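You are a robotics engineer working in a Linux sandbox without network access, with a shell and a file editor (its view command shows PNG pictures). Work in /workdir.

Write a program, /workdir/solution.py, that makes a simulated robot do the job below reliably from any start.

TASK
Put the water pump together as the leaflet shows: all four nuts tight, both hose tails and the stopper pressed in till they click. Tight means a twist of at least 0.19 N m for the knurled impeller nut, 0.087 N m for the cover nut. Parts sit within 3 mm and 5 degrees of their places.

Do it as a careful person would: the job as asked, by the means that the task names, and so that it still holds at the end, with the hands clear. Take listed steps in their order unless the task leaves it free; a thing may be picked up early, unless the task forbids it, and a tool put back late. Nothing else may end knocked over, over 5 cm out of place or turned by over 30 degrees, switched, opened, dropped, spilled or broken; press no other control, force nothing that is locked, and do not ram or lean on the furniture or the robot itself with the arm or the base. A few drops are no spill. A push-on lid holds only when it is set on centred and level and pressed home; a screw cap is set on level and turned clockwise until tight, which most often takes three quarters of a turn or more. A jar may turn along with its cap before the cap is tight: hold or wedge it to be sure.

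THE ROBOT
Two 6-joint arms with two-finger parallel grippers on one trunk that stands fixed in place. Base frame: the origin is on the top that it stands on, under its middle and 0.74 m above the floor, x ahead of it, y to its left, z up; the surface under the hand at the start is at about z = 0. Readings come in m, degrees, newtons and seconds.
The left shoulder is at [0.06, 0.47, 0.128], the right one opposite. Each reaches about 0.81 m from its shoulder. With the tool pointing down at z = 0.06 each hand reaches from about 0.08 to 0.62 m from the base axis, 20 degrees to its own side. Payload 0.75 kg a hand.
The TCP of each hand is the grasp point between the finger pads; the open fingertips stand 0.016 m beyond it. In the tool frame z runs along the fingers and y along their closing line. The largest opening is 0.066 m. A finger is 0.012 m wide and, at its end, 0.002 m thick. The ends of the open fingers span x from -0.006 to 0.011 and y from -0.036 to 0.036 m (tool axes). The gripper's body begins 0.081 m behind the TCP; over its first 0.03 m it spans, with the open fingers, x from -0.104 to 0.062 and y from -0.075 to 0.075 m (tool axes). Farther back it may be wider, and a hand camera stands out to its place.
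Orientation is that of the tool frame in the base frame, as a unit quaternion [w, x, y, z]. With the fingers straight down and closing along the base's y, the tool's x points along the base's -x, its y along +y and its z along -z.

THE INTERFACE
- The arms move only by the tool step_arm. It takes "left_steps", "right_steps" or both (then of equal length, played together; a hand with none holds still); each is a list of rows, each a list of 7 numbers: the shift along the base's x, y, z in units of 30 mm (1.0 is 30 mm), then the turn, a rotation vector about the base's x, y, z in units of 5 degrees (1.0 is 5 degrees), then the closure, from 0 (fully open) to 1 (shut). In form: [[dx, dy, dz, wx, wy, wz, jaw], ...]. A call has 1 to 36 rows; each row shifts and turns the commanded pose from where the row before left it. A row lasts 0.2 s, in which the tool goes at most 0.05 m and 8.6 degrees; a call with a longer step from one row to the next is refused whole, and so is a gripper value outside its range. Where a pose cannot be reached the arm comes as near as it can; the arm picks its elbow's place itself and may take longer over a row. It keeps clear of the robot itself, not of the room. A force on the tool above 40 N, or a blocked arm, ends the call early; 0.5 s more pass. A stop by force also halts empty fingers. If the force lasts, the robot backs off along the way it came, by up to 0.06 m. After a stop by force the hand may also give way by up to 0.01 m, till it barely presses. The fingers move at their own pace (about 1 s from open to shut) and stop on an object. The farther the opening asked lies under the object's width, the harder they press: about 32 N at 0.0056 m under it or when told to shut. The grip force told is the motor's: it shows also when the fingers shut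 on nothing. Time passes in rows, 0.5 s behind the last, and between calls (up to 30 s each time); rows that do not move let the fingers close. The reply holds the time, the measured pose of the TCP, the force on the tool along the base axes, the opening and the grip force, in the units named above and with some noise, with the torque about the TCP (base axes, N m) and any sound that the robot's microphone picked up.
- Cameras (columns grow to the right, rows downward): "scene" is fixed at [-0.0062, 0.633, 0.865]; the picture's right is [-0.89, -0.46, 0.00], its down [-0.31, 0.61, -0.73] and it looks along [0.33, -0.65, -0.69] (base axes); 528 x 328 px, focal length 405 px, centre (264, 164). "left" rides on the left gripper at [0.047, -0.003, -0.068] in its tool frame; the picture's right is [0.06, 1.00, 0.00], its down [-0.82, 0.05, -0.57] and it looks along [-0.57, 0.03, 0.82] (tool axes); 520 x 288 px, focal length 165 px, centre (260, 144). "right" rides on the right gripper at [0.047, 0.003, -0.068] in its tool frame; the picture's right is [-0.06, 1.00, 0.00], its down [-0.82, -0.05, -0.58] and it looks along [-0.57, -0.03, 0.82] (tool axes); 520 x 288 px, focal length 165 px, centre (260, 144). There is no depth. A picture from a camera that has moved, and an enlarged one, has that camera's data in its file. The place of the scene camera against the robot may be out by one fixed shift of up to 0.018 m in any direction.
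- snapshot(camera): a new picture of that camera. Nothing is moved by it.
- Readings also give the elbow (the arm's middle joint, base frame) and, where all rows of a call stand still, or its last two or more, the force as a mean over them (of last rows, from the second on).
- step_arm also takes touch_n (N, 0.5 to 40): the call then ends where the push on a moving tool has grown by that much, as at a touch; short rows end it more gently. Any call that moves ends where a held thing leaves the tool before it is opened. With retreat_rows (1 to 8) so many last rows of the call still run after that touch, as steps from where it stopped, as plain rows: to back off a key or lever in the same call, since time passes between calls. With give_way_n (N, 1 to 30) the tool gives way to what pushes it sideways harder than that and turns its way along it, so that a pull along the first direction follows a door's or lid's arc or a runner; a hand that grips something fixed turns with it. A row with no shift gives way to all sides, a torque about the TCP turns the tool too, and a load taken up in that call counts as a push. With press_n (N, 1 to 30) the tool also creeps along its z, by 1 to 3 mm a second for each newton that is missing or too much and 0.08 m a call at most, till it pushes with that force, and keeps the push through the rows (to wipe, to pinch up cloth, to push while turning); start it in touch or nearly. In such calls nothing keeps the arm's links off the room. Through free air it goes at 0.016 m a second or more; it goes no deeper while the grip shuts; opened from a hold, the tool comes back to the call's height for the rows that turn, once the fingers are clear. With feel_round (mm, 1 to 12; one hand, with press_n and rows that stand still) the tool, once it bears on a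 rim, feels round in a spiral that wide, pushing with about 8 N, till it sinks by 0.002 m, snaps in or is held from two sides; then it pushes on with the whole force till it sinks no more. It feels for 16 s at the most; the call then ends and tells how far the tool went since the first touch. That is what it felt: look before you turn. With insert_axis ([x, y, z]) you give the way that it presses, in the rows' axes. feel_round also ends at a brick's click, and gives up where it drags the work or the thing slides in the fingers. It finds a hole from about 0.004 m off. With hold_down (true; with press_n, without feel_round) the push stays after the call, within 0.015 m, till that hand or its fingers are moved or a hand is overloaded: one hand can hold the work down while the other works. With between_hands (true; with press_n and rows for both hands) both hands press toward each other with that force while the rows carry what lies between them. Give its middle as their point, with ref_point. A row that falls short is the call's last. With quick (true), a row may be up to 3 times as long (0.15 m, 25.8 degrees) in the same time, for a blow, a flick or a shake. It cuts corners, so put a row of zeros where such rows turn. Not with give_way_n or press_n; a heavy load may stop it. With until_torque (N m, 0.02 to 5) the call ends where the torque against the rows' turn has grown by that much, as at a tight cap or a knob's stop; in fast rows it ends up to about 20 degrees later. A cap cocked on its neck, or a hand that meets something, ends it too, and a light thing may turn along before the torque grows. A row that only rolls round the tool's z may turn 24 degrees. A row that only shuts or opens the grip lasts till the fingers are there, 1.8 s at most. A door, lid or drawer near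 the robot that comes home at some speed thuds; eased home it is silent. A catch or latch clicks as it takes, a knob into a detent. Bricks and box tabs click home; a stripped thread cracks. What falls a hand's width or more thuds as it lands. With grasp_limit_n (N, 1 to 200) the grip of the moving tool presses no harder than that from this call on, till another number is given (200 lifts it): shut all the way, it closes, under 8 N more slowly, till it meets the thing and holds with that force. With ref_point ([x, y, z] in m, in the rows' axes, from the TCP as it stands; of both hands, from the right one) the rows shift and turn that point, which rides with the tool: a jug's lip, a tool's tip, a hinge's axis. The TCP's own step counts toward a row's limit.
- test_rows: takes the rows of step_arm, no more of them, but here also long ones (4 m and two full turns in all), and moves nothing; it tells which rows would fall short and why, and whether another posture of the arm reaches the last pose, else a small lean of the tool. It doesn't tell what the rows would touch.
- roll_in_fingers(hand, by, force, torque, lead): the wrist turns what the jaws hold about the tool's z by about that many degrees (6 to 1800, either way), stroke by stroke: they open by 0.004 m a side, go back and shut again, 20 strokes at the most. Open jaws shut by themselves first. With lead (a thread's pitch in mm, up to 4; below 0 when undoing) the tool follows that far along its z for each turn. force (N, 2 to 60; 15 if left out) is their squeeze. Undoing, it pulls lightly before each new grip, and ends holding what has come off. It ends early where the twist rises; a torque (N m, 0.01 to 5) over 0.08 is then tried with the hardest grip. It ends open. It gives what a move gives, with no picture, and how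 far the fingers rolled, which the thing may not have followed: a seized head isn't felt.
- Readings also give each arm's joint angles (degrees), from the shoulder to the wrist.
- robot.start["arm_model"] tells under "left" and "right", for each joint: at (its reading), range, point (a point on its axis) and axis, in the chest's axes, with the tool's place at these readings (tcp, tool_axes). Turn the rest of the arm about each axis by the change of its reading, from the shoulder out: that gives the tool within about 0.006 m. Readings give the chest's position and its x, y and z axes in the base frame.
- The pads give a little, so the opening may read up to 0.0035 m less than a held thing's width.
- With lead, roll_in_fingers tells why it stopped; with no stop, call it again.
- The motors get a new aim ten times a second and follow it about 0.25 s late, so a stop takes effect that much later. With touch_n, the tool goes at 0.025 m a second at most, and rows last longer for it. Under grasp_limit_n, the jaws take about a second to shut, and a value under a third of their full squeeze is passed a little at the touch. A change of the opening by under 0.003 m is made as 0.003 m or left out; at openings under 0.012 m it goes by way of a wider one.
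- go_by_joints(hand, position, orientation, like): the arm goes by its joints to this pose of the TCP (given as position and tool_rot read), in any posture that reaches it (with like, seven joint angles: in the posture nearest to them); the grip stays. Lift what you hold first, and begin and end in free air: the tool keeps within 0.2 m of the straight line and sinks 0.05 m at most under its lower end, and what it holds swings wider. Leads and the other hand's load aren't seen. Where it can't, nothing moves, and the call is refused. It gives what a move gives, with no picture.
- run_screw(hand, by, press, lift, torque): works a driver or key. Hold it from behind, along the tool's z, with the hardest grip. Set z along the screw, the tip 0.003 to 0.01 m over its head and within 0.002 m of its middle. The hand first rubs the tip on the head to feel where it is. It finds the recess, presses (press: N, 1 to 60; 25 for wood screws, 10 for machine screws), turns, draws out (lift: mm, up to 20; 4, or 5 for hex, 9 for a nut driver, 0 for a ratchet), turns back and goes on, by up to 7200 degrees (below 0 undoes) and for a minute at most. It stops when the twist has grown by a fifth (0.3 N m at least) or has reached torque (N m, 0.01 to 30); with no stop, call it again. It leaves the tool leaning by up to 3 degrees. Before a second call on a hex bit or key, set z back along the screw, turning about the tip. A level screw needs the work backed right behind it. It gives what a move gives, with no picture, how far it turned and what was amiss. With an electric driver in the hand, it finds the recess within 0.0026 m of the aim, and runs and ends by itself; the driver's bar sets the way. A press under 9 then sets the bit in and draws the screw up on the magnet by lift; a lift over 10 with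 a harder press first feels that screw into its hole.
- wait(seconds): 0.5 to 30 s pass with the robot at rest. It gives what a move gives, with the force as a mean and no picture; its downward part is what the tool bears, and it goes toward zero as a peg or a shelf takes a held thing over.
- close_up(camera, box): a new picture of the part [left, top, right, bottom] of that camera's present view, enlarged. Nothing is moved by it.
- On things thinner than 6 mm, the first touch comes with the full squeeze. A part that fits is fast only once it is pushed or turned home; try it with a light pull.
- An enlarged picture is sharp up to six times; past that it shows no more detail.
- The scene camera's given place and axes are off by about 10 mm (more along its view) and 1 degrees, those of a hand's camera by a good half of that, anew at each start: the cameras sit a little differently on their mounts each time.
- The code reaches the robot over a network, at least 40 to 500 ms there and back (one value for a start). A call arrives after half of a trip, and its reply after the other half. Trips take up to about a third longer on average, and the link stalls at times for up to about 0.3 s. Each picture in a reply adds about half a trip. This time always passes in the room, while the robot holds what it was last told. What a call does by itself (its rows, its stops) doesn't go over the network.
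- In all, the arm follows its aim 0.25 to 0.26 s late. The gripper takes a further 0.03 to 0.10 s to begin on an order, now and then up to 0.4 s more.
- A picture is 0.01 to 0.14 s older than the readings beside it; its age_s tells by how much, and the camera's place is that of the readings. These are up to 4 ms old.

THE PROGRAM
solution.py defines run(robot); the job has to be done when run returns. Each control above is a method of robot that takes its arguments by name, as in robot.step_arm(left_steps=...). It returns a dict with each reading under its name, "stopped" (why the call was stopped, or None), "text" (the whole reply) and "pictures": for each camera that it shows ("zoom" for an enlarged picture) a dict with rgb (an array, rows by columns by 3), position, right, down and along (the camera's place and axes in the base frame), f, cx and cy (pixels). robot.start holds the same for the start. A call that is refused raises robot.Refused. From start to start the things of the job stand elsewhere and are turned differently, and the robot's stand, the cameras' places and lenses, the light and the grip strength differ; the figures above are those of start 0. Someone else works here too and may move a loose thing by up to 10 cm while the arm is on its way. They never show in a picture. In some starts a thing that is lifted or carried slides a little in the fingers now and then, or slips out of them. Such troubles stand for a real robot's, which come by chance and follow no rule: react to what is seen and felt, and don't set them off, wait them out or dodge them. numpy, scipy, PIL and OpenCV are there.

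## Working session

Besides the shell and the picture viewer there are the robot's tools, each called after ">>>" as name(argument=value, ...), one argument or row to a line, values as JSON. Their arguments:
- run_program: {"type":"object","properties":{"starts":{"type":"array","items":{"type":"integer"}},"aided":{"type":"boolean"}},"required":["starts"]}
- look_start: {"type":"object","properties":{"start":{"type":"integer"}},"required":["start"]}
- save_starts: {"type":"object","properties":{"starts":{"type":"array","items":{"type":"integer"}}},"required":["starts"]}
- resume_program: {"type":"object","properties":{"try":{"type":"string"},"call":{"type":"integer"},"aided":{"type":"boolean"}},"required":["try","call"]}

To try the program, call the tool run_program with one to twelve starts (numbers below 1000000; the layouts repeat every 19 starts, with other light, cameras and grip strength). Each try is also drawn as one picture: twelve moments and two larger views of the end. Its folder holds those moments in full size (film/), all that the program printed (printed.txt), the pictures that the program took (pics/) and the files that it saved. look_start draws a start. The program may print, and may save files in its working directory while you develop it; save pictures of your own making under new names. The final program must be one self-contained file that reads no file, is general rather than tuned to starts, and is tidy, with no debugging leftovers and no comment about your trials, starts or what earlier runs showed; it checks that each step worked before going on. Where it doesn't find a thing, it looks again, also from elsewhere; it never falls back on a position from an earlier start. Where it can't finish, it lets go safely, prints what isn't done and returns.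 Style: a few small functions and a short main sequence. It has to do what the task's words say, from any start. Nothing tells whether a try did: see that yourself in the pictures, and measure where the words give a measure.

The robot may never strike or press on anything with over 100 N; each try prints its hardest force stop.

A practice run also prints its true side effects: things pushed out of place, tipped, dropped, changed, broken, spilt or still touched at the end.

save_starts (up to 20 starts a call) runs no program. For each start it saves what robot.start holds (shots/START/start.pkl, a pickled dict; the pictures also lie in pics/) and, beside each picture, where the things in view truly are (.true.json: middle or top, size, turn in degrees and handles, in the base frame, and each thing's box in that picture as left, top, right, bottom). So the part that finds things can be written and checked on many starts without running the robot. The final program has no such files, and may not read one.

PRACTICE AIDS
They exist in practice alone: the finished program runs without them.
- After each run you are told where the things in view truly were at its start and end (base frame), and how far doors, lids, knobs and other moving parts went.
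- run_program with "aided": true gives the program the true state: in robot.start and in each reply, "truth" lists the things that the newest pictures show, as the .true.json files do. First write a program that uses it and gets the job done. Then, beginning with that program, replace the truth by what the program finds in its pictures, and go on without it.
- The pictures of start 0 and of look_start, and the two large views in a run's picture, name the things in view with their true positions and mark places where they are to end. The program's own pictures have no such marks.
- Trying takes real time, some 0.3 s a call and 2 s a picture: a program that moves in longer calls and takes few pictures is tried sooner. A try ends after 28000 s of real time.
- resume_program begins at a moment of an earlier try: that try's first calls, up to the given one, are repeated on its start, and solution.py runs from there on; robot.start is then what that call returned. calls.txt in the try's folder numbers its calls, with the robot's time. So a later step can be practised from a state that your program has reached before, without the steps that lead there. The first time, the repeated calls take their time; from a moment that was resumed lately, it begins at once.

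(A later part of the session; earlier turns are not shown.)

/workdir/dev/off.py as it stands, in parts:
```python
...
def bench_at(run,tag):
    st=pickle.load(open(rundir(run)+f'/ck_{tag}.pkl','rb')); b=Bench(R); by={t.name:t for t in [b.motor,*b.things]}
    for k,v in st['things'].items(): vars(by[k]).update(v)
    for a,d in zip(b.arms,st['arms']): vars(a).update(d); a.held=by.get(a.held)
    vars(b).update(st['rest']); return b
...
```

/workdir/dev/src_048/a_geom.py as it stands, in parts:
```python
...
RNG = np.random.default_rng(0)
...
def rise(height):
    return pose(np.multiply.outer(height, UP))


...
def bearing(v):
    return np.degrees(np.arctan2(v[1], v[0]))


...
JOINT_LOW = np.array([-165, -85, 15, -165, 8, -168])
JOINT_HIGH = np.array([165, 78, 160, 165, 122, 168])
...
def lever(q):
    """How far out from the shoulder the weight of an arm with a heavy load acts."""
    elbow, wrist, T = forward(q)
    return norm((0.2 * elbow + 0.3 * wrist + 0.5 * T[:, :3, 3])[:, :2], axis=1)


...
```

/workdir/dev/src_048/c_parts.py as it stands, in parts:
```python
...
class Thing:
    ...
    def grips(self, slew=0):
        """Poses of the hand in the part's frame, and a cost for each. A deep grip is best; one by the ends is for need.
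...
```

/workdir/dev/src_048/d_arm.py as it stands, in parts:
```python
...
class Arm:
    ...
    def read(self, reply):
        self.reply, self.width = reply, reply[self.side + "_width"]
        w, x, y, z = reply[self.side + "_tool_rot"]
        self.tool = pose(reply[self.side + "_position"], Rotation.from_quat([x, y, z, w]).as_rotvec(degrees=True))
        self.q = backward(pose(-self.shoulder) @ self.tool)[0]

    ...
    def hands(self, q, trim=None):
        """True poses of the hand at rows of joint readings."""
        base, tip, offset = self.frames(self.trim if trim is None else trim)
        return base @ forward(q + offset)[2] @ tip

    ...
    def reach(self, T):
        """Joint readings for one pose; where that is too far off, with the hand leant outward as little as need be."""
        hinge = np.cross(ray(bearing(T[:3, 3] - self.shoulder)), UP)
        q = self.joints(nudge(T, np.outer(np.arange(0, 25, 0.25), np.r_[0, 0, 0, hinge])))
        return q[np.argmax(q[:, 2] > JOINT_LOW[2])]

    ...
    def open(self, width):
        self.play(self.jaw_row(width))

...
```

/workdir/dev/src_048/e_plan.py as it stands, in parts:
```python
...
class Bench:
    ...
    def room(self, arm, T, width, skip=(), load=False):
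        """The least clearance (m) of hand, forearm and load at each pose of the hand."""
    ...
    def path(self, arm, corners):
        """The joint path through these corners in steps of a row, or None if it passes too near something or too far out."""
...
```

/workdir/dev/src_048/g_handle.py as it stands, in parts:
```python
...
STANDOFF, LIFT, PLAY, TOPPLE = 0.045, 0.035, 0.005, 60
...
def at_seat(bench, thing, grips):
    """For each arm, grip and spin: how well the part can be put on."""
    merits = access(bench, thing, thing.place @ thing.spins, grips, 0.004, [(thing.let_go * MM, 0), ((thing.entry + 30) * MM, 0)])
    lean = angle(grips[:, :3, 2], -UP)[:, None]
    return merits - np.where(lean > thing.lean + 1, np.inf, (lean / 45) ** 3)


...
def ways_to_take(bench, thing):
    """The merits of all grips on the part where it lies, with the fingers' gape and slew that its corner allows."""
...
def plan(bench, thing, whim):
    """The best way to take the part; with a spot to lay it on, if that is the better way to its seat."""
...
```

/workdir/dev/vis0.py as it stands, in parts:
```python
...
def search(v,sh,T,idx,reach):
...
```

```bash
cd /workdir && ls runs | tail -13; ls runs/048_start89; W=250 dev/tr 89 0 200 | grep -E "= motor|note_clutter"; grep -n "def lever" -A8 src/a_geom.py
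```

```text
047_start96
048_start100
048_start101
048_start102
048_start104
048_start84
048_start87
048_start89
048_start93
048_start95
048_start97
048_start98
048_start99
calls.txt
ck_0.pkl
ck_1.pkl
ck_2.pkl
ck_3.pkl
ck_4.pkl
ck_5.pkl
ck_cal.pkl
film
film.png
log.pkl
pics
printed.txt
shots0.pkl
solution.py
trace.txt
 63 = motor [278.1 51.9 137] yaw -0.3 leaflet [217.5 151.9 12] 0.239 trims [-0.6 0.1 0.4 1.8 0.2 0.7 0.1 0.7 -0.1 -0.2 3 -0.1 0.3 0.9] [0.3 0.2 -0.8 0.2 0.8 0.8 0.3 -0.3 -0.3 -0.1 -4.2 0.1 -0.3 -0.4]
 195 note_clutter balls 80 board [75.5 0.2 0] [206 349.9 12] scores [0.84, 0.95, 0.55, 0.72, 0.89, 0.7, 0.6, 0.62, 0.55, 0.82, 0.56, 0.83, 0.78]
127:def lever(q):
128-    """How far out from the shoulder the weight of an arm with a heavy load acts."""
129-    elbow, wrist, T = forward(q)
130-    return norm((0.2 * elbow + 0.3 * wrist + 0.5 * T[:, :3, 3])[:, :2], axis=1)
131-
132-
133-def joint_room(q):
134-    """Degrees left to the nearest joint limit."""
135-    return np.minimum(q - JOINT_LOW, JOINT_HIGH - q).min(-1)
```

```bash
cd /workdir && cat > /tmp/t8.py <<'E'
exec(open('/workdir/dev/off.py').read())
b=bench_at('89','5'); th=b.things[5]
b.things[4].T=b.things[4].place
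print(th.T[:3,3], bearing(th.T[:2,0]))
import time
t=time.time(); w=plan(b,th,0); print(time.time()-t, w.arm.side, w.spot[:3,3], bearing(w.spot[:2,0]))
arm=w.arm
print('seats',at_seat(b,th,th.grips()[0]).max((1,2)), 'take', ways_to_take(b,th)[0].max((1,2)))
arm.aim=arm.reach(rise(LIFT)@th.T@w.grip); arm.held=th; arm.hold=inv(w.grip); arm.width=0.0617
q=arm.reach(rise(LIFT)@w.spot@w.grip)
print(arm.aim,q,lever(np.array([arm.aim,q])), b.room(arm,arm.hands(np.array([arm.aim,q])),arm.width,load=True))
routes=[[arm.aim,q]]
for spread in np.linspace(2, 18, 300):
    swing = RNG.normal(size=(2, 6)) * [1, 0, 1, 0, 1, 0] * spread - RNG.uniform(0, 2.5, (2, 1)) * spread * np.eye(6)[1]
    routes.append([arm.aim, *np.clip([arm.aim, q] + swing, JOINT_LOW, JOINT_HIGH), q])
print(sum(b.path(arm,r) is not None for r in routes))
th.lever=0.7
print([i for i,r in enumerate(routes) if b.path(arm,r) is not None])
E
OMP_NUM_THREADS=1 python3 /tmp/t8.py; cat src/a_geom.py | sed -n 85,141p
```

```text
[ 0.35 -0.2   0.01] -0.36899774447700195
0.8743057250976562 right [0.13 0.05 0.01] -30.52264738158932
seats [-1.16  -inf] take [ -inf -0.95]
[  37.93   27.97   79.16    8.95   83.94 -138.95] [ 77.28  43.04  55.35  14.13  76.7  -70.26] [0.35 0.46] [0.03 0.01]
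0
[]
    return np.degrees(np.arctan2(v[1], v[0]))


def ray(degrees):
    return np.stack([np.cos(np.radians(degrees)), np.sin(np.radians(degrees)), 0 * np.asarray(degrees)], -1)


# ---------------------------------------------------------------- arm kinematics

UPPER_ARM, FOREARM, HAND = 0.3059, 0.3000, 0.1997
WRIST_TO_TOOL = np.array([[0, 0, 1], [0, 1, 0], [-1, 0, 0.0]])
JOINT_LOW = np.array([-165, -85, 15, -165, 8, -168])
JOINT_HIGH = np.array([165, 78, 160, 165, 122, 168])


def forward(q):
    """Elbow, wrist and tool pose, from the shoulder, for rows of six joint angles."""
    q = np.atleast_2d(q)
    upper = Rotation.from_euler("ZY", q[:, :2], degrees=True)
    fore = Rotation.from_euler("ZY", np.c_[q[:, 0], q[:, 1] + q[:, 2] - 90], degrees=True)
    elbow = upper.apply([0, 0, UPPER_ARM])
    wrist = elbow + fore.apply([FOREARM, 0, 0])
    T = np.tile(np.eye(4), (len(q), 1, 1))
    T[:, :3, :3] = (fore * Rotation.from_euler("XYX", q[:, 3:], degrees=True)).as_matrix() @ WRIST_TO_TOOL
    T[:, :3, 3] = wrist + HAND * T[:, :3, 2]
    return elbow, wrist, T


def backward(T):
    """Joint angles, elbow up, for tool poses seen from the shoulder; out of reach gives a straight elbow."""
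    T = T.reshape(-1, 4, 4)
    wrist = T[:, :3, 3] - HAND * T[:, :3, 2]
    d = norm(wrist, axis=1)
    pan = np.arctan2(wrist[:, 1], wrist[:, 0])
    bend = np.arccos(np.clip((d * d - UPPER_ARM ** 2 - FOREARM ** 2) / (2 * UPPER_ARM * FOREARM), -1, 1))
    lift = np.arccos(wrist[:, 2] / d) - np.arctan2(FOREARM * np.sin(bend), UPPER_ARM + FOREARM * np.cos(bend))
    fore = Rotation.from_euler("ZY", np.c_[pan, lift + bend - np.pi / 2]).as_matrix()
    M = np.swapaxes(fore, 1, 2) @ T[:, :3, :3] @ WRIST_TO_TOOL.T
    return np.degrees(np.c_[pan, lift, bend, np.arctan2(M[:, 1, 0], -M[:, 2, 0]),
                            np.arccos(np.clip(M[:, 0, 0], -1, 1)), np.arctan2(M[:, 0, 1], M[:, 0, 2])])


def lever(q):
    """How far out from the shoulder the weight of an arm with a heavy load acts."""
    elbow, wrist, T = forward(q)
    return norm((0.2 * elbow + 0.3 * wrist + 0.5 * T[:, :3, 3])[:, :2], axis=1)


def joint_room(q):
    """Degrees left to the nearest joint limit."""
    return np.minimum(q - JOINT_LOW, JOINT_HIGH - q).min(-1)


def leaning(heading, lean, roll=0):
    """Tool pointing down, its fingertips swung toward the heading, the camera on the near side if roll is 0."""
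    return spin(heading) @ pose(turn=np.multiply.outer(180 - np.asarray(lean), [0, 1, 0])) @ spin(roll)
```

View /workdir/runs/048_start89/film.png

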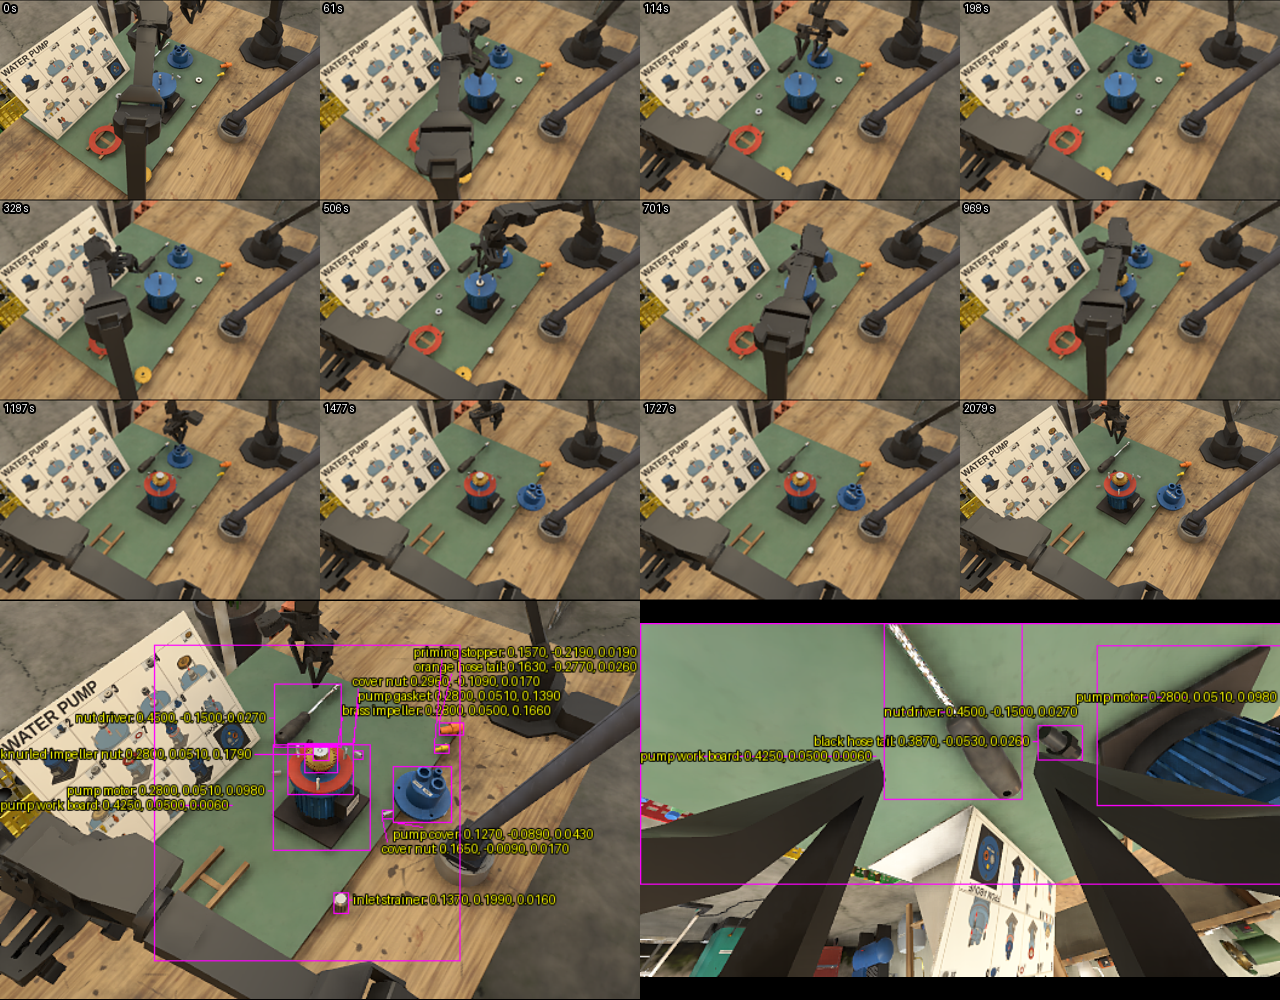

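```bash
cd /workdir && W=150 dev/tr 101 1490 1800 'arrive|recognise|examine|come_clear' | head -90
```

```text
1490 sight r strainer 24 0.84 [-0.1 -0.1 -0.1 0 0] true[-2 1 0] tilt 0/0
1494 shut r 200 23.8
1496 sight r strainer 24 0.82 [-0.1 -0.2 0.4 -0.1 0] true[-2 1 0] tilt 0/0
1496 put_on r strainer
1496 line_up r strainer
1496 !! travel Failed('there is no free way for the right arm')
1501 set_down r
1507 touch_down r 3.7 48.7/2 48.1/4 48.1/5 48.1/7
1507 release r
1510 sweep [178.7 3.6 28.8]
1518 plan strainer 0.333 left lean 30/30 tip [2 0 17.5] open 37
1518 pick strainer
1522 sight l strainer 24 0.83 [-0.2 0.1 -0.1 0 0.2] true[-2 0 1] tilt 0/0
1524 sight l strainer 24 0.81 [0.2 0 0.1 0 0] true[-2 0 0] tilt 0/0
1528 shut l 200 23.8
1530 sight l strainer 24 0.82 [-0.1 -0.3 0.1 0.1 0] true[-2 0 1] tilt 0/0
1530 put_on l strainer
1530 line_up l strainer
1530 !! travel Failed('there is no free way for the left arm')
1533 set_down l
1539 touch_down l 2.63 46.5/1 46.4/4 46.4/6 46.4/7
1539 release l
1544 sweep [178.4 6.2 28.2]
1553 plan strainer 0.667 right lean 30/30 tip [2 0 17.5] open 37
1553 pick strainer
1559 sight r strainer 24 0.86 [-0.7 0 0.8 0.1 0.4] true[-1 0 0] tilt 0/0
1561 sight r strainer 24 0.87 [0.1 0.1 0.2 0 0] true[-1 0 0] tilt 0/0
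1564 shut r 200 23.8
1566 sight r strainer 24 0.81 [-0.1 -0.2 0.2 -0.1 0.1] true[-1 0 0] tilt 0/0
1566 put_on r strainer
1566 line_up r strainer
1566 !! travel Failed('there is no free way for the right arm')
1570 set_down r
1576 touch_down r 3.88 49.1/2 47.5/4 47.5/5 47.5/7
1576 release r
1579 sweep [177.7 6.5 28.6]
1585 plan strainer 1 right lean 30/30 tip [2 0 17.5] open 37
1585 pick strainer
1591 sight r strainer 24 0.86 [-0.9 0 1.3 0 0.4] true[-2 1 -1] tilt 0/0
1593 sight r strainer 24 0.84 [0 0.2 0 0 0] true[-2 0 -1] tilt 0/0
1602 shut r 200 23.8
1604 sight r strainer 24 0.81 [0 0.1 0.1 -0.1 0.1] true[-2 1 -1] tilt 0/0
1604 put_on r strainer
1604 line_up r strainer
1604 !! travel Failed('there is no free way for the right arm')
1609 set_down r
1615 touch_down r 3.7 49.6/2 48.2/3 48.2/4 48.2/8
1615 release r
1618 sweep 
1618 !! travel Failed('there is no free way for the right arm')
1618 !! travel Failed('there is no free way for the right arm')
1618 !! travel Failed('there is no free way for the right arm')
1618 !! travel Failed('there is no free way for the right arm')
1618 !! travel Failed('there is no free way for the right arm')
1618 !! travel Failed('there is no free way for the right arm')
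1618 !! travel Failed('there is no free way for the right arm')
1618 !! travel Failed('there is no free way for the right arm')
1697 note_clutter balls 94 board [98.1 -0.1 0] [227.8 349.9 12] scores [0.95, 0.92, 0.78, 0.78, 0.81, 0.79, 0.69, 0.76, 0.59, 0.72, 0.62, 0.86, 0.62]
1697 plan strainer 1.33 right lean 30/30 tip [2 0 17.5] open 37
1697 pick strainer
1703 sight r strainer 24 0.87 [-0.5 -0.2 0.5 -0.1 0.6] true[-1 1 0] tilt 0/0
1705 sight r strainer 24 0.86 [-0.2 0.1 0.2 0 0] true[-1 1 -1] tilt 0/0
1709 shut r 200 23.8
1711 sight r strainer 24 0.81 [-0.6 0.2 0.3 0.1 0] true[-2 0 -1] tilt 0/0
1711 put_on r strainer
1711 line_up r strainer
1711 !! travel Failed('there is no free way for the right arm')
1716 set_down r
1722 touch_down r 3.78 51.3/4 47.6/3 47.6/4 47.6/8
1722 release r
1725 sweep [176.3 3.7 28.8]
1731 plan strainer 1.67 left lean 30/30 tip [2 0 17.5] open 37
1731 pick strainer
1735 sight l strainer 24 0.83 [-0.3 0.2 0.3 -0.2 0.2] true[-2 1 0] tilt 0/0
1737 sight l strainer 24 0.82 [0 -0.2 0.1 0 0] true[-2 1 0] tilt 0/0
1740 shut l 200 23.8
1742 sight l strainer 24 0.81 [0 -0.2 0 0.3 -0.1] true[-2 1 1] tilt 0/0
1742 put_on l strainer
1742 line_up l strainer
1742 !! travel Failed('there is no free way for the left arm')
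1744 set_down l
1750 touch_down l 2.78 48.3/1 47.0/3 47.0/5 47.0/6
1750 release l
1755 sweep [177.2 4.2 27.9]
1755 !! travel Failed('there is no free way for the left arm')
1761 plan strainer 2 right lean 30/30 tip [2 0 17.5] open 37 slew
1761 pick strainer
1765 sight r strainer 24 0.86 [0.1 -0.1 0.3 0 0.2] true[-2 0 -1] tilt 0/0
1767 sight r strainer 24 0.86 [0.1 0.2 0 0 0] true[-2 0 -1] tilt 0/0
1771 shut r 200 26.3
```

View /workdir/runs/048_start101/film.png

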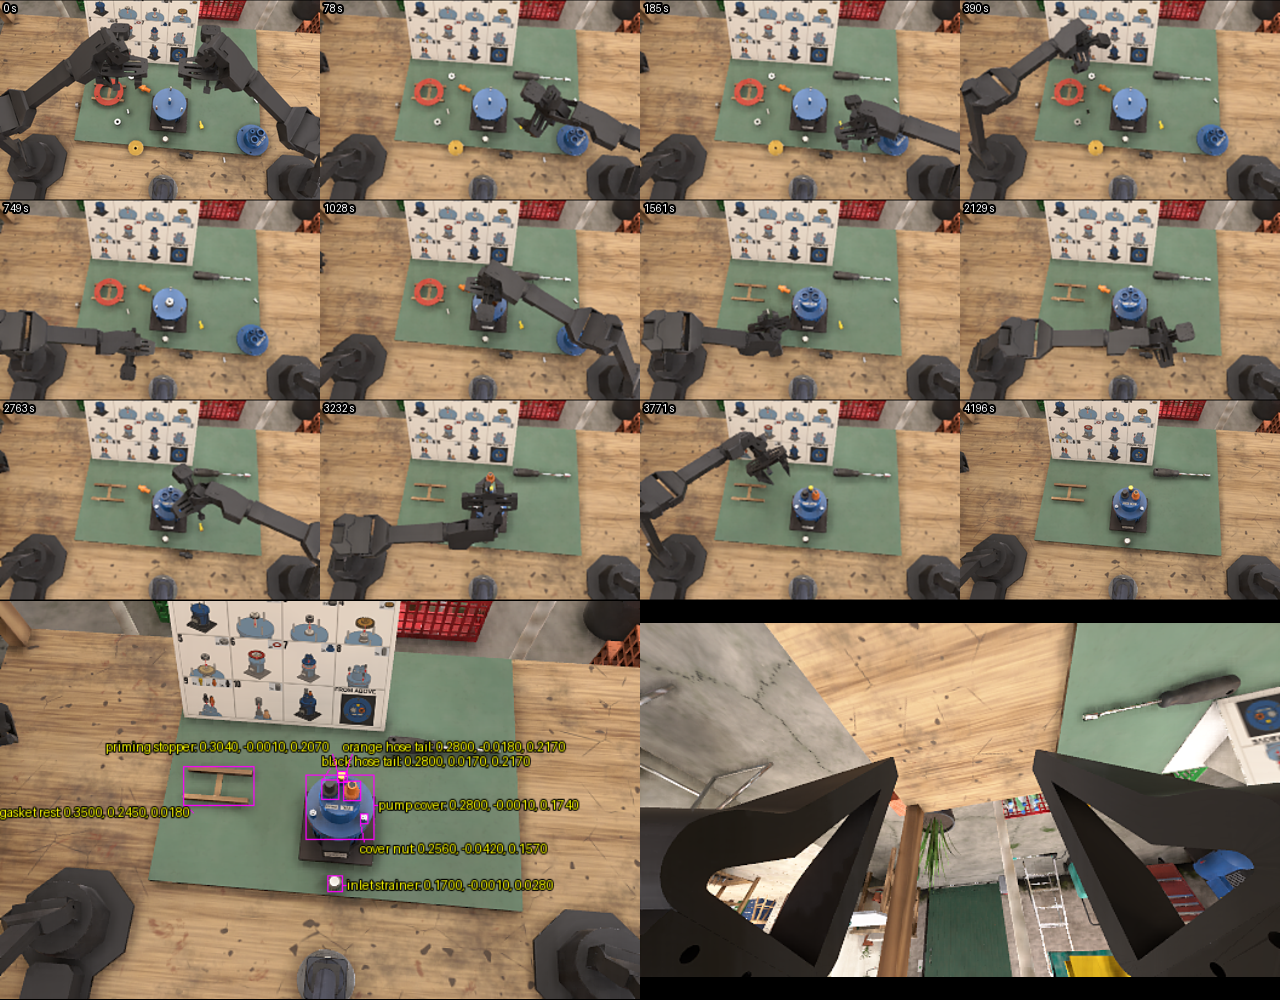

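```bash
cd /workdir && W=170 dev/tr 100 268 1110 'arrive|come_clear' | grep -v "examine" | head -60; echo; W=200 dev/tr 100 740 1110 'arrive|come_clear|sight . motor' | head -70
```

```text
 268 sight l motor 24 0.86 [0.5 -0.4 0.2 0.1 0] 
 269 see_on_seat l ceramic ring 0.85 [0.5 -0.6 -0.7 0 0.3] true[-4 0 0] tilt 0/0
 269 CK 1 t 580.4 real 499
 269 #### shaft seal
 269 plan shaft seal 0 left lean 26/30 tip [-2 0 3.5] open 36
 269 pick shaft seal
 273 sight l shaft seal 24 0.91 [1 1 0.6 2.6 -4.3] true[-3 1 0] tilt 0/4
 275 sight l shaft seal 24 0.90 [0 0 0.3 0.6 0.1] true[-3 1 0] tilt 0/4
 280 shut l 200 22.8
 282 sight l shaft seal 24 0.96 [-1.7 0.3 1 -1.8 -0.9] true[-3 0 -1] tilt 6/6
 282 put_on l shaft seal
 282 line_up l shaft seal
 284 DROP shaft seal [296.8 52.2 218.2]
 284 !! travel Failed('dropped')
 290 seek_on_pump shaft seal 0
 293 recognise shaft seal [304.5 80.2] 639 2 0.47 [299.1 74.9 146.1] true[-2 0 -2] tilt 180/161
 293 recognise shaft seal [335.3 51.3] 638 2 0.54 [334.4 51.5 155.9] true[-37 23 -12] tilt 180/9
 293 sweep [295.5 52 223.2]
 420 recognise impeller nut [800.9 -132.1] 486 2 0.31 [814.6 -120.8 12.8] true[-615 218 5] tilt 0/90
 420 recognise strainer [800.9 -132.1] 486 2 0.44 [793.5 -130.5 25] true[-348 235 3] tilt 0/90
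 650 seek_on_pump shaft seal 2
 654 recognise shaft seal [329.7 48.3] 645 2 0.55 [330 48.8 155.9] true[-33 26 -12] tilt 180/7
 654 recognise shaft seal [301 75.6] 532 2 0.59 [300.2 74.6 145.4] true[-3 0 -1] tilt 180/179
 654 plan shaft seal 0.333 left lean 61/30 tip [-3.5 0 9] open 36 RELAY [314.7 342.2 24]
 654 pick shaft seal
 659 sight l shaft seal 24 0.56 [-1.5 -4.9 -2.1 0.3 -1.2] true[-2 5 1] tilt 180/178
 661 sight l shaft seal 24 0.64 [-2.9 -1.1 0.6 2.1 1.7] true[1 6 0] tilt 180/178
 664 shut l 200 21.2
 666 sight l shaft seal 24 0.73 [1.7 -3.9 0.6 -3.6 0.1] true[-3 11 0] tilt 180/178
 666 set_down l
 670 SKIPPED
 672 set_down l
 680 touch_down l 6.64 159.8/3 156.1/3 156.1/5 156.2/6 156.2/8
 680 release l
 685 CK 4 t 1502.2 real 1184
 685 #### gasket
 685 plan gasket 0 left lean 0/0 tip [0 46.8 -2.8] open 34
 685 pick gasket
 689 sight l gasket 24 0.97 [-0.4 -0.2 -0.1 0 0.2] true[-2 0 1] tilt 0/0
 691 sight l gasket 24 0.97 [0.2 -0.2 -0.1 0.1 0] true[-2 0 1] tilt 0/0
 694 shut l 15 21.2
 696 sight l gasket 24 0.96 [-0.4 0.5 -0.2 -0.3 0.1] true[-2 0 1] tilt 0/0
 696 put_on l gasket
 696 line_up l gasket
 699 sight l gasket 24 0.94 [0 0 0 0.1 0] true[-3 0 0] tilt 0/0
 700 sight l motor 24 0.90 [-0.1 0.1 -0.3 0 0] 
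 708 touch_down l 3.53 3.5 183.2/0 180.8/1 178.2/0 176.0/-0
 709 sight l gasket 24 0.94 [-0.1 0 -0.1 0 0] true[-2 -1 0] tilt 1/1
 709 probe l gasket [-0.1 0.1 0] True [-0.8 -0.2 -6.2 0.7 0.9] F[-4.9 5.8 -0.2]
 709 release l
 712 secure gasket
 712 inspect gasket
 715 sight l motor 24 0.80 [0.1 -0.2 0.3 -0.1 0] 
 716 see_on_seat l gasket 0.90 [-0.2 0.5 8.5 5.2 6.8] true[-3 0 0] tilt 9/8
 716 CK 5 t 1555.5 real 1237
 716 #### cover
 716 plan cover 0 right lean 11/0 tip [0 0 53.5] open 74 RELAY [165.4 1.3 12]
 716 pick cover
 721 sight r cover 24 0.85 [-0.3 -0.2 -0.1 0.1 -0.1] true[0 0 0] tilt 11/10
 723 sight r cover 24 0.86 [-0.1 0 0 0 0] true[0 0 0] tilt 11/10

 742 sweep [165.4 1.3 12]
 745 examine [161.3 -0.4] 9547 3 0
 748 recognise cover [161.2 -8] 10080 3 0.80 [160.7 1.7 41.9] true[-2 -2 -1] tilt 7/7
 748 plan cover 0 left lean 16/15 tip [1 0 53.6] open 74
 748 pick cover
 754 sight l cover 24 0.82 [0.6 -2.3 0 -0.5 -0.1] true[-2 0 -1] tilt 7/7
 758 sight l cover 24 0.82 [-0.2 0.1 -0.3 0 0] true[-2 0 -1] tilt 7/7
 762 shut l 200 61.6
 764 sight l cover 24 0.82 [0.2 -0.6 0.2 -0.1 0.1] true[-3 0 -1] tilt 7/6
 764 put_on l cover
 764 line_up l cover
 770 sight l cover 24 0.81 [0 -0.1 0 0 0] true[-4 -1 0] tilt 1/1
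 780 touch_down l 3.71 3.5 240.9/-8 236.9/-11 235.5/-9 233.3/-5
 781 sight l cover 24 0.80 [0.6 0 0 0 -0.6] true[-4 0 0] tilt 1/0
 781 probe l cover [0 0 0] True [-0.3 -0.6 -3.9 0.9 0.2] F[-3.4 4.6 -5.3]
 783 release l
 786 secure cover
 786 inspect cover
 789 see_on_seat l cover 0.78 [0 0.1 9 3.4 8.5] true[-4 0 0] tilt 9/9
 789 press cover
 789 press_plan cover left lean 8
 795 see_on_seat l cover 0.81 [-0.3 0.5 9.2 3.2 8.5] true[-4 0 0] tilt 9/9
 803 = True 231.2/1 280.1/5 269.9/8 265.5/-6 238.6/-2 234.8/8 234.7/10 234.7/12 234.5/20 234.6/18 234.4/38 269.5/-11
 803 inspect cover
 807 see_on_seat l cover 0.77 [-0.2 0.4 8.9 4.3 7.7] true[-3 0 -1] tilt 9/8
 807 press cover
 807 press_plan cover left lean 8
 812 see_on_seat l cover 0.82 [-0.4 0.1 8.9 4.1 7.6] true[-3 0 -1] tilt 9/8
 820 = True 227.3/4 279.1/0 263.7/-6 238.7/0 234.6/8 234.6/12 234.5/20 234.5/15 234.4/33 234.5/33 270.9/-11
 820 inspect cover
 824 see_on_seat l cover 0.78 [-0.3 0.3 8.6 5 7.1] true[-3 0 0] tilt 9/8
 824 press cover
 824 press_plan cover left lean 8
 830 see_on_seat l cover 0.81 [-0.2 0.4 8.8 4.8 7] true[-3 0 0] tilt 9/8
 840 = True 230.4/-1 280.7/-4 264.4/0 264.5/0 239.8/1 234.6/7 234.4/10 234.4/14 234.3/28 234.3/31 234.3/31 234.3/32 234.3/33 270.8/-10
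 840 inspect cover
 844 see_on_seat l cover 0.78 [-0.4 0.4 8.7 5.1 6.9] true[-3 0 0] tilt 9/8
 844 press cover
 844 press_plan cover left lean 8
 851 see_on_seat l cover 0.83 [-0.4 0.4 8.9 5 6.8] true[-3 0 -1] tilt 9/8
 860 = True 233.0/4 275.8/-6 264.1/-5 266.2/0 265.3/2 237.7/-5 234.6/8 234.4/9 234.2/12 233.9/27 233.8/30 233.8/30 233.8/33 272.4/-10
 860 inspect cover
 864 see_on_seat l cover 0.78 [-0.4 0.4 8.9 5.2 6.8] true[-3 0 0] tilt 9/8
 864 press cover
 864 press_plan cover left lean 8
 870 see_on_seat l cover 0.82 [-0.5 0.2 9.1 5 6.8] true[-3 0 -1] tilt 9/8
 881 STOP step_arm stopped in row 3 (left hand): the force on the tool passed its limit at 40 N (the readings are from after the stop); the commanded pose is now the measured one
 881 !! play HeldUp('the left arm was held up')
 882 = True 264.1/-5 266.9/-1 241.3/-1 239.9/0 234.6/7 234.3/10 233.8/10 233.7/28 233.7/27 233.7/19 233.7/26 233.8/20 233.8/7 266.8/-10
 882 !! secure Failed('the cover does not go home')
 886 secure cover
 886 inspect cover
 891 see_on_seat l cover 0.77 [-0.3 0.5 8.9 5.2 6.8] true[-3 0 0] tilt 9/8
 891 press cover
 891 press_plan cover left lean 8
 897 see_on_seat l cover 0.83 [-0.3 0.3 9.2 5.1 6.7] true[-3 0 -1] tilt 9/8
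 906 = True 226.7/4 280.4/-11 265.4/-7 263.0/-4 237.8/0 238.1/-2 234.8/7 234.3/11 234.1/11 234.1/15 234.1/26 234.0/36 271.7/-10
 906 inspect cover
 910 see_on_seat l cover 0.77 [-0.4 0.4 8.8 5.2 6.9] true[-3 0 0] tilt 9/8
 910 press cover
 910 press_plan cover left lean 8
 916 see_on_seat l cover 0.83 [-0.6 0.2 8.9 5 6.7] true[-3 0 0] tilt 9/8
 925 = True 232.6/-1 279.4/4 265.0/-4 265.6/-1 240.5/-1 239.0/-1 234.5/7 234.5/10 234.5/15 234.5/16 234.4/32 234.4/35 269.9/-10
 925 inspect cover
 929 see_on_seat l cover 0.74 [-0.2 0.5 8.8 4.9 6.8] true[-3 0 0] tilt 9/8
 929 press cover
 929 press_plan cover left lean 8
 935 see_on_seat l cover 0.82 [-0.5 0.3 9 5 6.8] true[-3 0 0] tilt 9/8
 943 = True 230.7/-1 280.6/-5 265.4/1 264.0/-8 240.7/1 234.8/8 234.8/10 234.7/16 234.7/15 234.3/31 234.3/34 270.5/-12
 943 inspect cover
```

View /workdir/runs/048_start100/film.png

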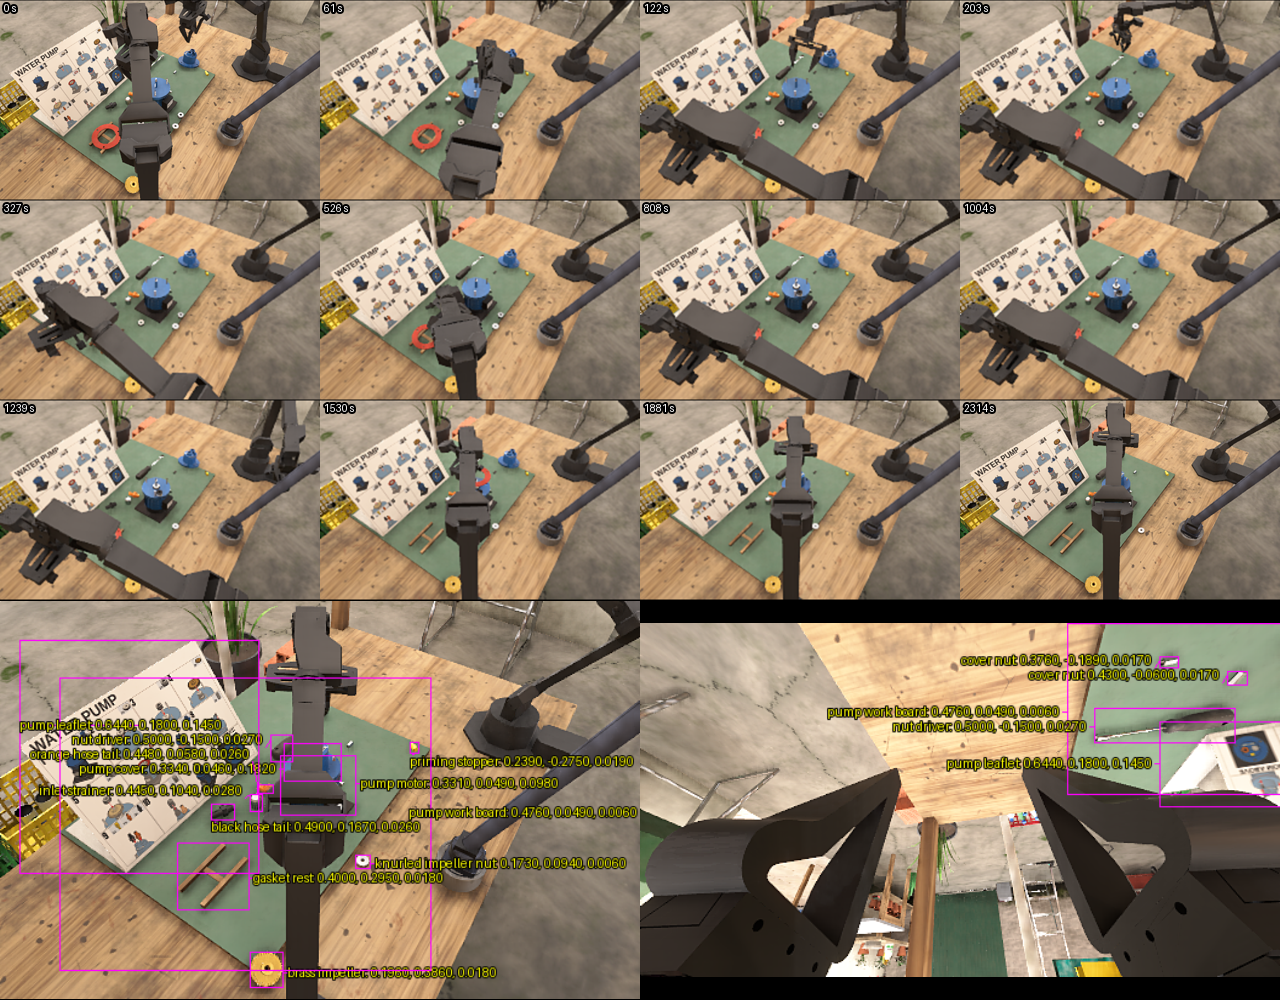

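```bash
cd /workdir && W=170 dev/tr 84 205 275 'arrive|come_clear' | head -40; cat dev/plantest.py; cat dev/drop.py
```

```text
 211 note_clutter balls 90 board [75.9 0.3 0] [205.4 349.5 12] scores [0.82, 0.91, 0.65, 0.63, 0.8, 0.77, 0.69, 0.56, 0.58, 0.66, 0.54, 0.8, 0.56]
 211 CK 0 t 474.3 real 401
 211 #### ceramic ring
 211 FLIP
 211 pick ceramic ring
 215 sight l ceramic ring 24 0.73 [-0.3 0 0 0.1 0.1] true[-14 4 1] tilt 52/52
 217 sight l ceramic ring 24 0.74 [-0.2 -0.3 -0.1 0 0] true[-14 5 1] tilt 52/52
 226 shut l 200 28.5
 228 sight l ceramic ring 24 0.78 [0.2 0 -0.3 0.1 0.1] true[-14 4 3] tilt 52/52
 228 set_down l
 236 touch_down l 4.79 64.0/1 61.6/1 60.9/3 57.9/1
 236 release l
 239 sweep [128.9 -30.1 61.8]
 242 examine [138.5 -14] 549 2 0
 244 recognise ceramic ring [134 -19.4] 563 2 0.66 [138.7 -12.1 3.1] true[-8 3 1] tilt 180/179
 244 recognise impeller nut [134 -19.4] 563 2 0.46 [133.3 -20.7 21.4] true[106 165 -3] tilt 0/14
 244 recognise strainer [134 -19.4] 563 2 0.60 [139.7 -14.9 12.5] true[-17 43 -1] tilt 90/112
 244 !! plan Failed('no hand can take the ceramic ring')
 248 sweep [138.7 -12.1 3.1]
 250 examine [138.6 -12.6] 592 2 0
 252 recognise ceramic ring [133.8 -18.7] 573 2 0.67 [138.5 -11.9 2.8] true[-7 3 1] tilt 180/178
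 252 recognise impeller nut [133.8 -18.7] 573 2 0.43 [133.2 -19.1 20.5] true[106 163 -2] tilt 0/5
 252 recognise strainer [133.8 -18.7] 573 2 0.60 [139.4 -14.7 12.8] true[-16 43 -1] tilt 90/111
 252 !! plan Failed('no hand can take the ceramic ring')
 256 sweep [138.5 -11.9 2.8]
 258 examine [138.6 -12.4] 588 2 0
 260 recognise ceramic ring [133.9 -19.2] 560 2 0.67 [138.8 -12 3.1] true[-8 3 1] tilt 180/179
 260 recognise impeller nut [133.9 -19.2] 560 2 0.47 [133.1 -19.9 20.9] true[106 164 -3] tilt 0/16
 260 recognise strainer [133.9 -19.2] 560 2 0.60 [139.3 -14.9 13.2] true[-16 43 -1] tilt 90/113
 260 !! plan Failed('no hand can take the ceramic ring')
 264 sweep [138.8 -12 3.1]
 266 examine [138.5 -12.5] 590 2 0
 268 recognise ceramic ring [133.7 -19.3] 556 2 0.67 [138.7 -11.9 2.9] true[-8 3 1] tilt 180/179
 268 recognise impeller nut [133.7 -19.3] 556 2 0.46 [132.8 -19.9 20.3] true[106 164 -2] tilt 0/14
 268 recognise strainer [133.7 -19.3] 556 2 0.60 [139.3 -14.8 12.8] true[-16 43 -1] tilt 90/113
 268 !! plan Failed('no hand can take the ceramic ring')
 272 sweep 
 274 examine [212.7 -337] 147 2 1
exec(open('dev/off.py').read())
exec(open('dev/dbg.py').read().split('class Counted')[0])
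class R: start=START0
TN={'ceramic ring':'ceramic seal ring','shaft seal':'sprung shaft seal','impeller':'brass impeller','impeller nut':'knurled impeller nut','gasket':'pump gasket','cover':'pump cover','cover nut':'cover nut','black hose tail':'black hose tail','orange hose tail':'orange hose tail','stopper':'priming stopper','strainer':'inlet strainer'}
TR=pickle.load(open('dev/truths.pkl','rb'))
def setup(k):
    b=Bench(R); truth=list(TR[k]); m=[t for t in truth if t['name']=='pump motor'][0]['centre']
    b.motor.T=pose([m[0],m[1],FLANGE_TOP]); b.site=pose([m[0],m[1],0]); b.board=(b.site,(0.145,0,0),(0.275,0.35,BOARD_TOP)); b.leaflet=(b.site@pose([.218,.13,BOARD_TOP],[0,24,0]),(0.1,0,0.15),(0.1,0.22,0.16))
    g=np.array(list(product(np.arange(-.128,.2,.004),np.arange(-.348,.35,.004),[1.]))); w=np.array(list(product(np.arange(.07-m[0],-.130,.004),np.arange(-.348,.35,.004),[-1.]))); b.ground=np.r_[g,w]
    B=[(0.07+x,0.245+y,0.018,0.006) for x in(-.03,.03) for y in np.arange(-.06,.061,.006)]+[(0.17,y,0.027,0.016) for y in np.arange(-.175,-.09,.01)]+[(0.17,y,0.02,0.008) for y in np.arange(-.31,-.18,.008)]
    b.balls=np.array(B)+[m[0],m[1],0,0]
    for th in b.things:
        c=[t for t in truth if t['name']==TN[th.name.rstrip('123 ')]]
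        if not c: continue
        t=c[0]; truth.remove(t)
        Rr=spin(t['yaw']+90)@pose(turn=[0,t['tilt'],0]); th.T=pose(t['centre'])@Rr@pose(-th.shape.middle)
        if 5<t['tilt']<80:
            c=np.array(t['centre'])-[m[0],m[1],0]; out=np.array([-1,0,0.]) if abs(c[0]+.13)<abs(abs(c[1])-.35) else np.array([0,np.sign(c[1]),0.])
            if t['tilt']<60: th.T=pose(t['centre'])@pose(turn=np.cross(UP,out)*t['tilt'])@spin(t['yaw']+90)@pose(-th.shape.middle)
    return b
def job(k):
    b=setup(k); s='%2d '%k
    for th in b.things:
        t0=time.time()
        if th.T is not None:
          try:
            for leg in range(4):
                a,ap,g,op,spot=plan(b,th,0); s+=f"{'E'*int(abs(g[2,1])>.7)}{'n'*int(op-th.span(g)<.01)}{'s'*int(not np.allclose(ap,g))}{a.side[0]}{angle((th.T@g)[:3,2],-UP):.0f}/{angle(((th.place if spot is None else spot)@g)[:3,2],-UP):.0f}"
                if th.shape is COVER: s+='[%.3f %.3f]'%(lever(a.joints(th.T@g))[0],lever(a.joints((th.place if spot is None else spot)@g))[0])
                if spot is None: break
                th.T=spot; s+='>' if th.shape is not COVER else '>%d,%d>'%tuple(spot[:2,3]*100)
          except Failed as e: s+='FAIL'
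        if time.time()-t0>8: s+=f'({time.time()-t0:.0f}s)'
        s+=' | '; th.T=th.place; th.mounted=True
    print(s,flush=True)
if __name__=='__main__':
    cv2.setNumThreads(1)
    from multiprocessing import Pool
    Pool(2).map(job,[int(a) for a in sys.argv[1:]] or range(19),1)
# lets parts fall on purpose, to try the recovery
DROP={}; D.rng=None
_travel=Bench.travel
def travel_(b,arm,q):
    th=arm.held
    if th is None or not DROP.get(th.name): return _travel(b,arm,q)
    DROP[th.name]-=1; drive=arm.drive
    def cut(path,*a):
        k=int(np.clip(len(path)*D.rng.uniform(0.15,0.9),1,len(path))); drive(path[:k]); arm.open(arm.width+0.012)
        LOG('DROP',th.name,arm.hand[:3,3]*1e3); SUMMARY.append('D'); raise Failed('dropped')
    arm.drive=cut
    try: _travel(b,arm,q)
    finally: del arm.drive
Bench.travel=travel_
_run2=run
def run(robot):
    D.rng=np.random.default_rng(int(robot.start['pictures']['scene']['rgb'].sum()))
    if D.rng.random()<SHARE: DROP.update({t.name:int(D.rng.random()<EACH) for t in pump_parts(None)})
    _run2(robot)
FLIP=set(); _fetch=fetch
def fetch(b,th,whim):
    if th.name in FLIP:
        FLIP.remove(th.name); SUMMARY.append('F'); LOG('FLIP'); DROP[th.name]=0
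        grips,cost=th.grips(); take=at_rest(b,th,th.T,grips,0.012)-cost[:,None]
        for T in free_spots(b,th):
            T=pose(carry(T,th.shape.middle)+[0,0,0.055])@spin(RNG.uniform(0,360))@pose(turn=[0,120,0])@pose(-th.shape.middle)
            there=at_rest(b,th,T,grips,0.012); m=take.max(2)+there.max(2)
            if m.max()>-30: break
        if m.max()>-30:
            a,k=np.unravel_index(m.argmax(),m.shape); th.T=th.T@th.symmetries()[take[a,k].argmax()]
            arm=b.arms[a]; pick(b,th,Way(arm,grips[k],grips[k],th.span(grips[k])+0.012,None)); spot=T@th.symmetries()[there[a,k].argmax()]
            set_down(b,arm,spot@inv(arm.hold)); th.lose(); find_again(b,th,spot[:3,3])
    return _fetch(b,th,whim)
_run3=run
def run(robot):
    r=np.random.default_rng(int(robot.start['pictures']['scene']['rgb'].sum())+1)
    if r.random()<FLIPS: FLIP.update(['ceramic ring','shaft seal','impeller'])
    _run3(robot)
FLIPS=0
```

```bash
cd /workdir && W=190 dev/tr 99 240 445 'come_clear|sight . motor|examine' | head -80
```

```text
 242 see_on_seat l ceramic ring 0.83 [0.7 -0.5 -0.7 0.3 0.4] true[-6 -3 0] tilt 0/0
 242 CK 1 t 520.1 real 456
 242 #### shaft seal
 242 plan shaft seal 0 left lean 21/15 tip [1 0 5.1] open 36
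 242 pick shaft seal
 246 sight l shaft seal 24 0.00 [-7.6 4.3 -1.9 -0.2 -0.3] true[2 -68 3] tilt 0/5
 247 sight l shaft seal 72 0.01 [-21.1 12.7 -4.5 -1.4 -3.7] true[16 -77 5] tilt 0/9
 247 !! locate Failed('the shaft seal is not where it should be')
 251 sweep [480.4 136.9 18.2]
 256 recognise shaft seal [480.2 77.2] 541 2 0.76 [480.8 77.2 18.6] true[-6 -4 0] tilt 0/0
 256 recognise impeller nut [480.2 77.2] 541 2 0.51 [482.2 76.7 16.2] true[-184 238 2] tilt 0/4
 256 plan shaft seal 0.333 left lean 16/15 tip [0.5 0 5.1] open 36
 256 pick shaft seal
 260 sight l shaft seal 24 0.78 [0 0.1 -0.1 0.2 0.2] true[-6 -4 0] tilt 0/0
 261 arrive l [-0.5 -0.5 0.5] x1
 262 sight l shaft seal 24 0.75 [0.1 0 0.1 0 0.1] true[-6 -4 0] tilt 0/0
 269 arrive l [0.3 0.2 0] x7
 270 shut l 200 21.3
 272 sight l shaft seal 24 0.73 [-0.1 -0.3 -0.4 -0.2 0.1] true[-6 -4 1] tilt 0/0
 272 put_on l shaft seal
 272 line_up l shaft seal
 275 sight l shaft seal 24 0.73 [0 0 0 0 -0] true[-6 -4 0] tilt 0/0
 280 arrive l 0.3 1.8 [0 0.2 0.8] x4
 283 touch_down l 3.2 3.5 207.6/3 204.5/0 202.3/-2
 284 sight l shaft seal 24 0.72 [0 0 0 0 0.1] true[-6 -4 1] tilt 1/1
 284 probe l shaft seal [-0.1 0.1 0] True [0.8 -0.6 -4.5 0.8 0.4] F[-5.3 7.5 -2]
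 286 release l
 289 secure shaft seal
 289 inspect shaft seal
 293 see_on_seat l shaft seal 0.71 [0.3 -0.4 25.3 0.1 -0.1] true[-6 -3 1] tilt 0/0
 293 press shaft seal
 293 press_plan shaft seal left lean 16
 298 arrive l [0.6 -0.5 0.5] x2
 299 see_on_seat l shaft seal 0.81 [-0.1 -0.5 25.8 -0.3 -0.1] true[-6 -3 0] tilt 0/0
 301 arrive l [-0.5 -0.3 2.2] x2
 312 = True 233.1/-2 209.0/-6 206.0/-1 204.1/7 203.9/6 202.0/10 199.4/17 197.5/25 197.4/22 197.2/28 196.9/30 196.7/27 196.4/33 238.9/-8
 312 inspect shaft seal
 316 see_on_seat l shaft seal 0.73 [-0.5 -0.1 18.2 5.9 4.3] true[-6 -3 0] tilt 8/7
 316 press shaft seal
 316 press_plan shaft seal left lean 16
 322 arrive l [-0.3 0 0.9] x3
 323 see_on_seat l shaft seal 0.61 [-0.1 -0.2 18.5 1.4 1.2] true[-6 -4 0] tilt 8/1
 324 arrive l [-0.1 0.1 -0.8] x1
 335 = True 228.8/-6 225.8/1 201.9/-1 197.6/5 197.6/7 197.4/10 196.8/19 196.4/26 196.1/29 195.9/31 195.7/26 195.4/32 195.0/33 233.3/-8
 335 inspect shaft seal
 339 see_on_seat l shaft seal 0.74 [-0.5 -0.1 16.8 5.1 3.7] true[-6 -4 0] tilt 6/6
 339 press shaft seal
 339 press_plan shaft seal left lean 16
 344 arrive l [-0.1 0.2 0.7] x2
 345 see_on_seat l shaft seal 0.68 [-0.5 0 16.9 3.6 2.6] true[-6 -4 0] tilt 6/4
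 349 arrive l [0.1 0.4 -0.2] x4
 359 STOP step_arm stopped in row 3 (left hand): the force on the tool passed its limit at 43 N (the readings are from after the stop); the commanded pose is now the measured one
 359 !! play HeldUp('the left arm was held up')
 360 = True 197.6/-1 198.0/2 199.6/1 196.1/6 195.8/7 195.6/11 195.4/18 195.3/15 195.0/22 195.1/18 194.7/28 194.5/20 194.5/8 225.4/-7
 360 inspect shaft seal
 365 see_on_seat l shaft seal 0.71 [-0.5 -0.1 16.1 4.1 3.2] true[-6 -4 0] tilt 6/5
 365 press shaft seal
 365 press_plan shaft seal left lean 16
 371 arrive l [0.1 0.3 -3.7] x3
 372 see_on_seat l shaft seal 0.74 [-0.2 -0.2 16.4 4 2.8] true[-6 -4 0] tilt 6/4
 373 arrive l [-0.3 0.3 0.1] x1
 385 = True 228.0/-6 198.6/1 195.1/6 194.9/8 194.8/10 194.3/25 194.2/27 193.8/25 193.5/30 193.3/30 193.1/28 192.6/32 192.1/35 229.7/-8
 385 inspect shaft seal
 389 see_on_seat l shaft seal 0.77 [-0.6 -0.2 13.8 3.4 2.8] true[-6 -4 0] tilt 5/4
 389 press shaft seal
 389 press_plan shaft seal left lean 16
 395 arrive l [0.2 -0.6 0] x3
 396 see_on_seat l shaft seal 0.78 [-0.2 0.1 14.1 3.4 2.2] true[-6 -4 0] tilt 5/3
 398 arrive l [-0.8 0 1.1] x2
 410 STOP step_arm stopped in row 3 (left hand): the force on the tool passed its limit at 41 N (the readings are from after the stop); the commanded pose is now the measured one
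 410 !! play HeldUp('the left arm was held up')
 411 = True 195.3/2 193.0/4 192.8/8 192.7/10 192.6/15 192.6/16 192.1/25 191.2/19 178.9/19 178.8/16 178.6/26 178.7/20 179.0/5 222.0/-8
 411 !! secure Failed('the shaft seal does not go home')
 415 secure shaft seal
 415 inspect shaft seal
 420 see_on_seat l shaft seal 0.73 [-0.4 0 0.3 2.3 1.6] true[-6 -4 0] tilt 3/2
 420 press shaft seal
 420 press_plan shaft seal left lean 8
 425 arrive l [0.3 0.1 0.2] x2
 426 see_on_seat l shaft seal 0.67 [-0.3 0 1.2 2.5 0.6] true[-6 -4 -1] tilt 3/2
```

```bash
cd /workdir && cat > /tmp/t9.py <<'E'
import glob,re
for d in sorted(glob.glob('/workdir/runs/04[5-8]_*')):
    try: L=open(d+'/trace.txt').read().split('\n')
    except: continue
    out=[]; on=False; last=''
    for l in L:
        if '####' in l: on='shaft seal' in l
        if not on: continue
        if 'inspect' in l: last='i'
        if 'press_plan' in l: out.append('P'+l.split()[-3][0]+l.split()[-1]); last='p'
        m=re.search(r'see_on_seat . shaft seal \S+ \[(.*?)\].*tilt (\d+)',l)
        if m and last=='i': v=m.group(1).split(); out.append('%s/%s'%(v[2],m.group(2)))
        if 'STOP' in l and 'force' in l: out.append('!')
    print(d[-12:],*out)
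E
python3 /tmp/t9.py
```

```text
/045_start57
/045_start58
/045_start59
/045_start60
/045_start61
/045_start62
/045_start64
/045_start66
/045_start68
/045_start70
/045_start73
/045_start75
/046_start57
/046_start58
/046_start59
/046_start60
/046_start61
/046_start62
/046_start64
/046_start66
/046_start70
/046_start73
/047_start84
/047_start86 20.3/4 Pr0 -0.4/0
/047_start87
/047_start88 19./0 Pr0 -0.4/0
/047_start89 24./10 Pl0 -0.4/0
/047_start90 24./1 Pl0 -0.3/0
/047_start91 25.2/3 Pr0 -0.3/0
/047_start92
/047_start93 23./1 Pr8 0.1/4
/047_start94 24.3/10 Pr8 -0.3/0
/047_start95 19.1/1 Pr0 -0.3/0
/047_start96 17.8/0 Pl0 -0.3/0
048_start100
048_start101 24.6/4 Pr8 17.9/9 Pr8 17.2/8 Pl8 -0.6/1
048_start102 25.4/10 Pl0 -0.4/0
048_start104 24.6/0 Pl0 -0.3/0
/048_start84
/048_start87 23.5/0 Pl8 -0.3/0
/048_start89 24.5/3 Pl0 -0.5/1
/048_start93 24.9/2 Pr8 18.6/8 Pr8 17.2/7 Pl0 -0.5/1
/048_start95 25.4/6 Pr0 -0.3/0
/048_start97 22.5/1 Pr0 -0.3/0
/048_start98 23.6/0 Pl0 ! -0.4/0
/048_start99 25.3/0 Pl16 18.2/8 Pl16 16.8/6 Pl16 ! 16.1/6 Pl16 13.8/5 Pl16 ! 0.3/3 Pl8 -0.5/0
```

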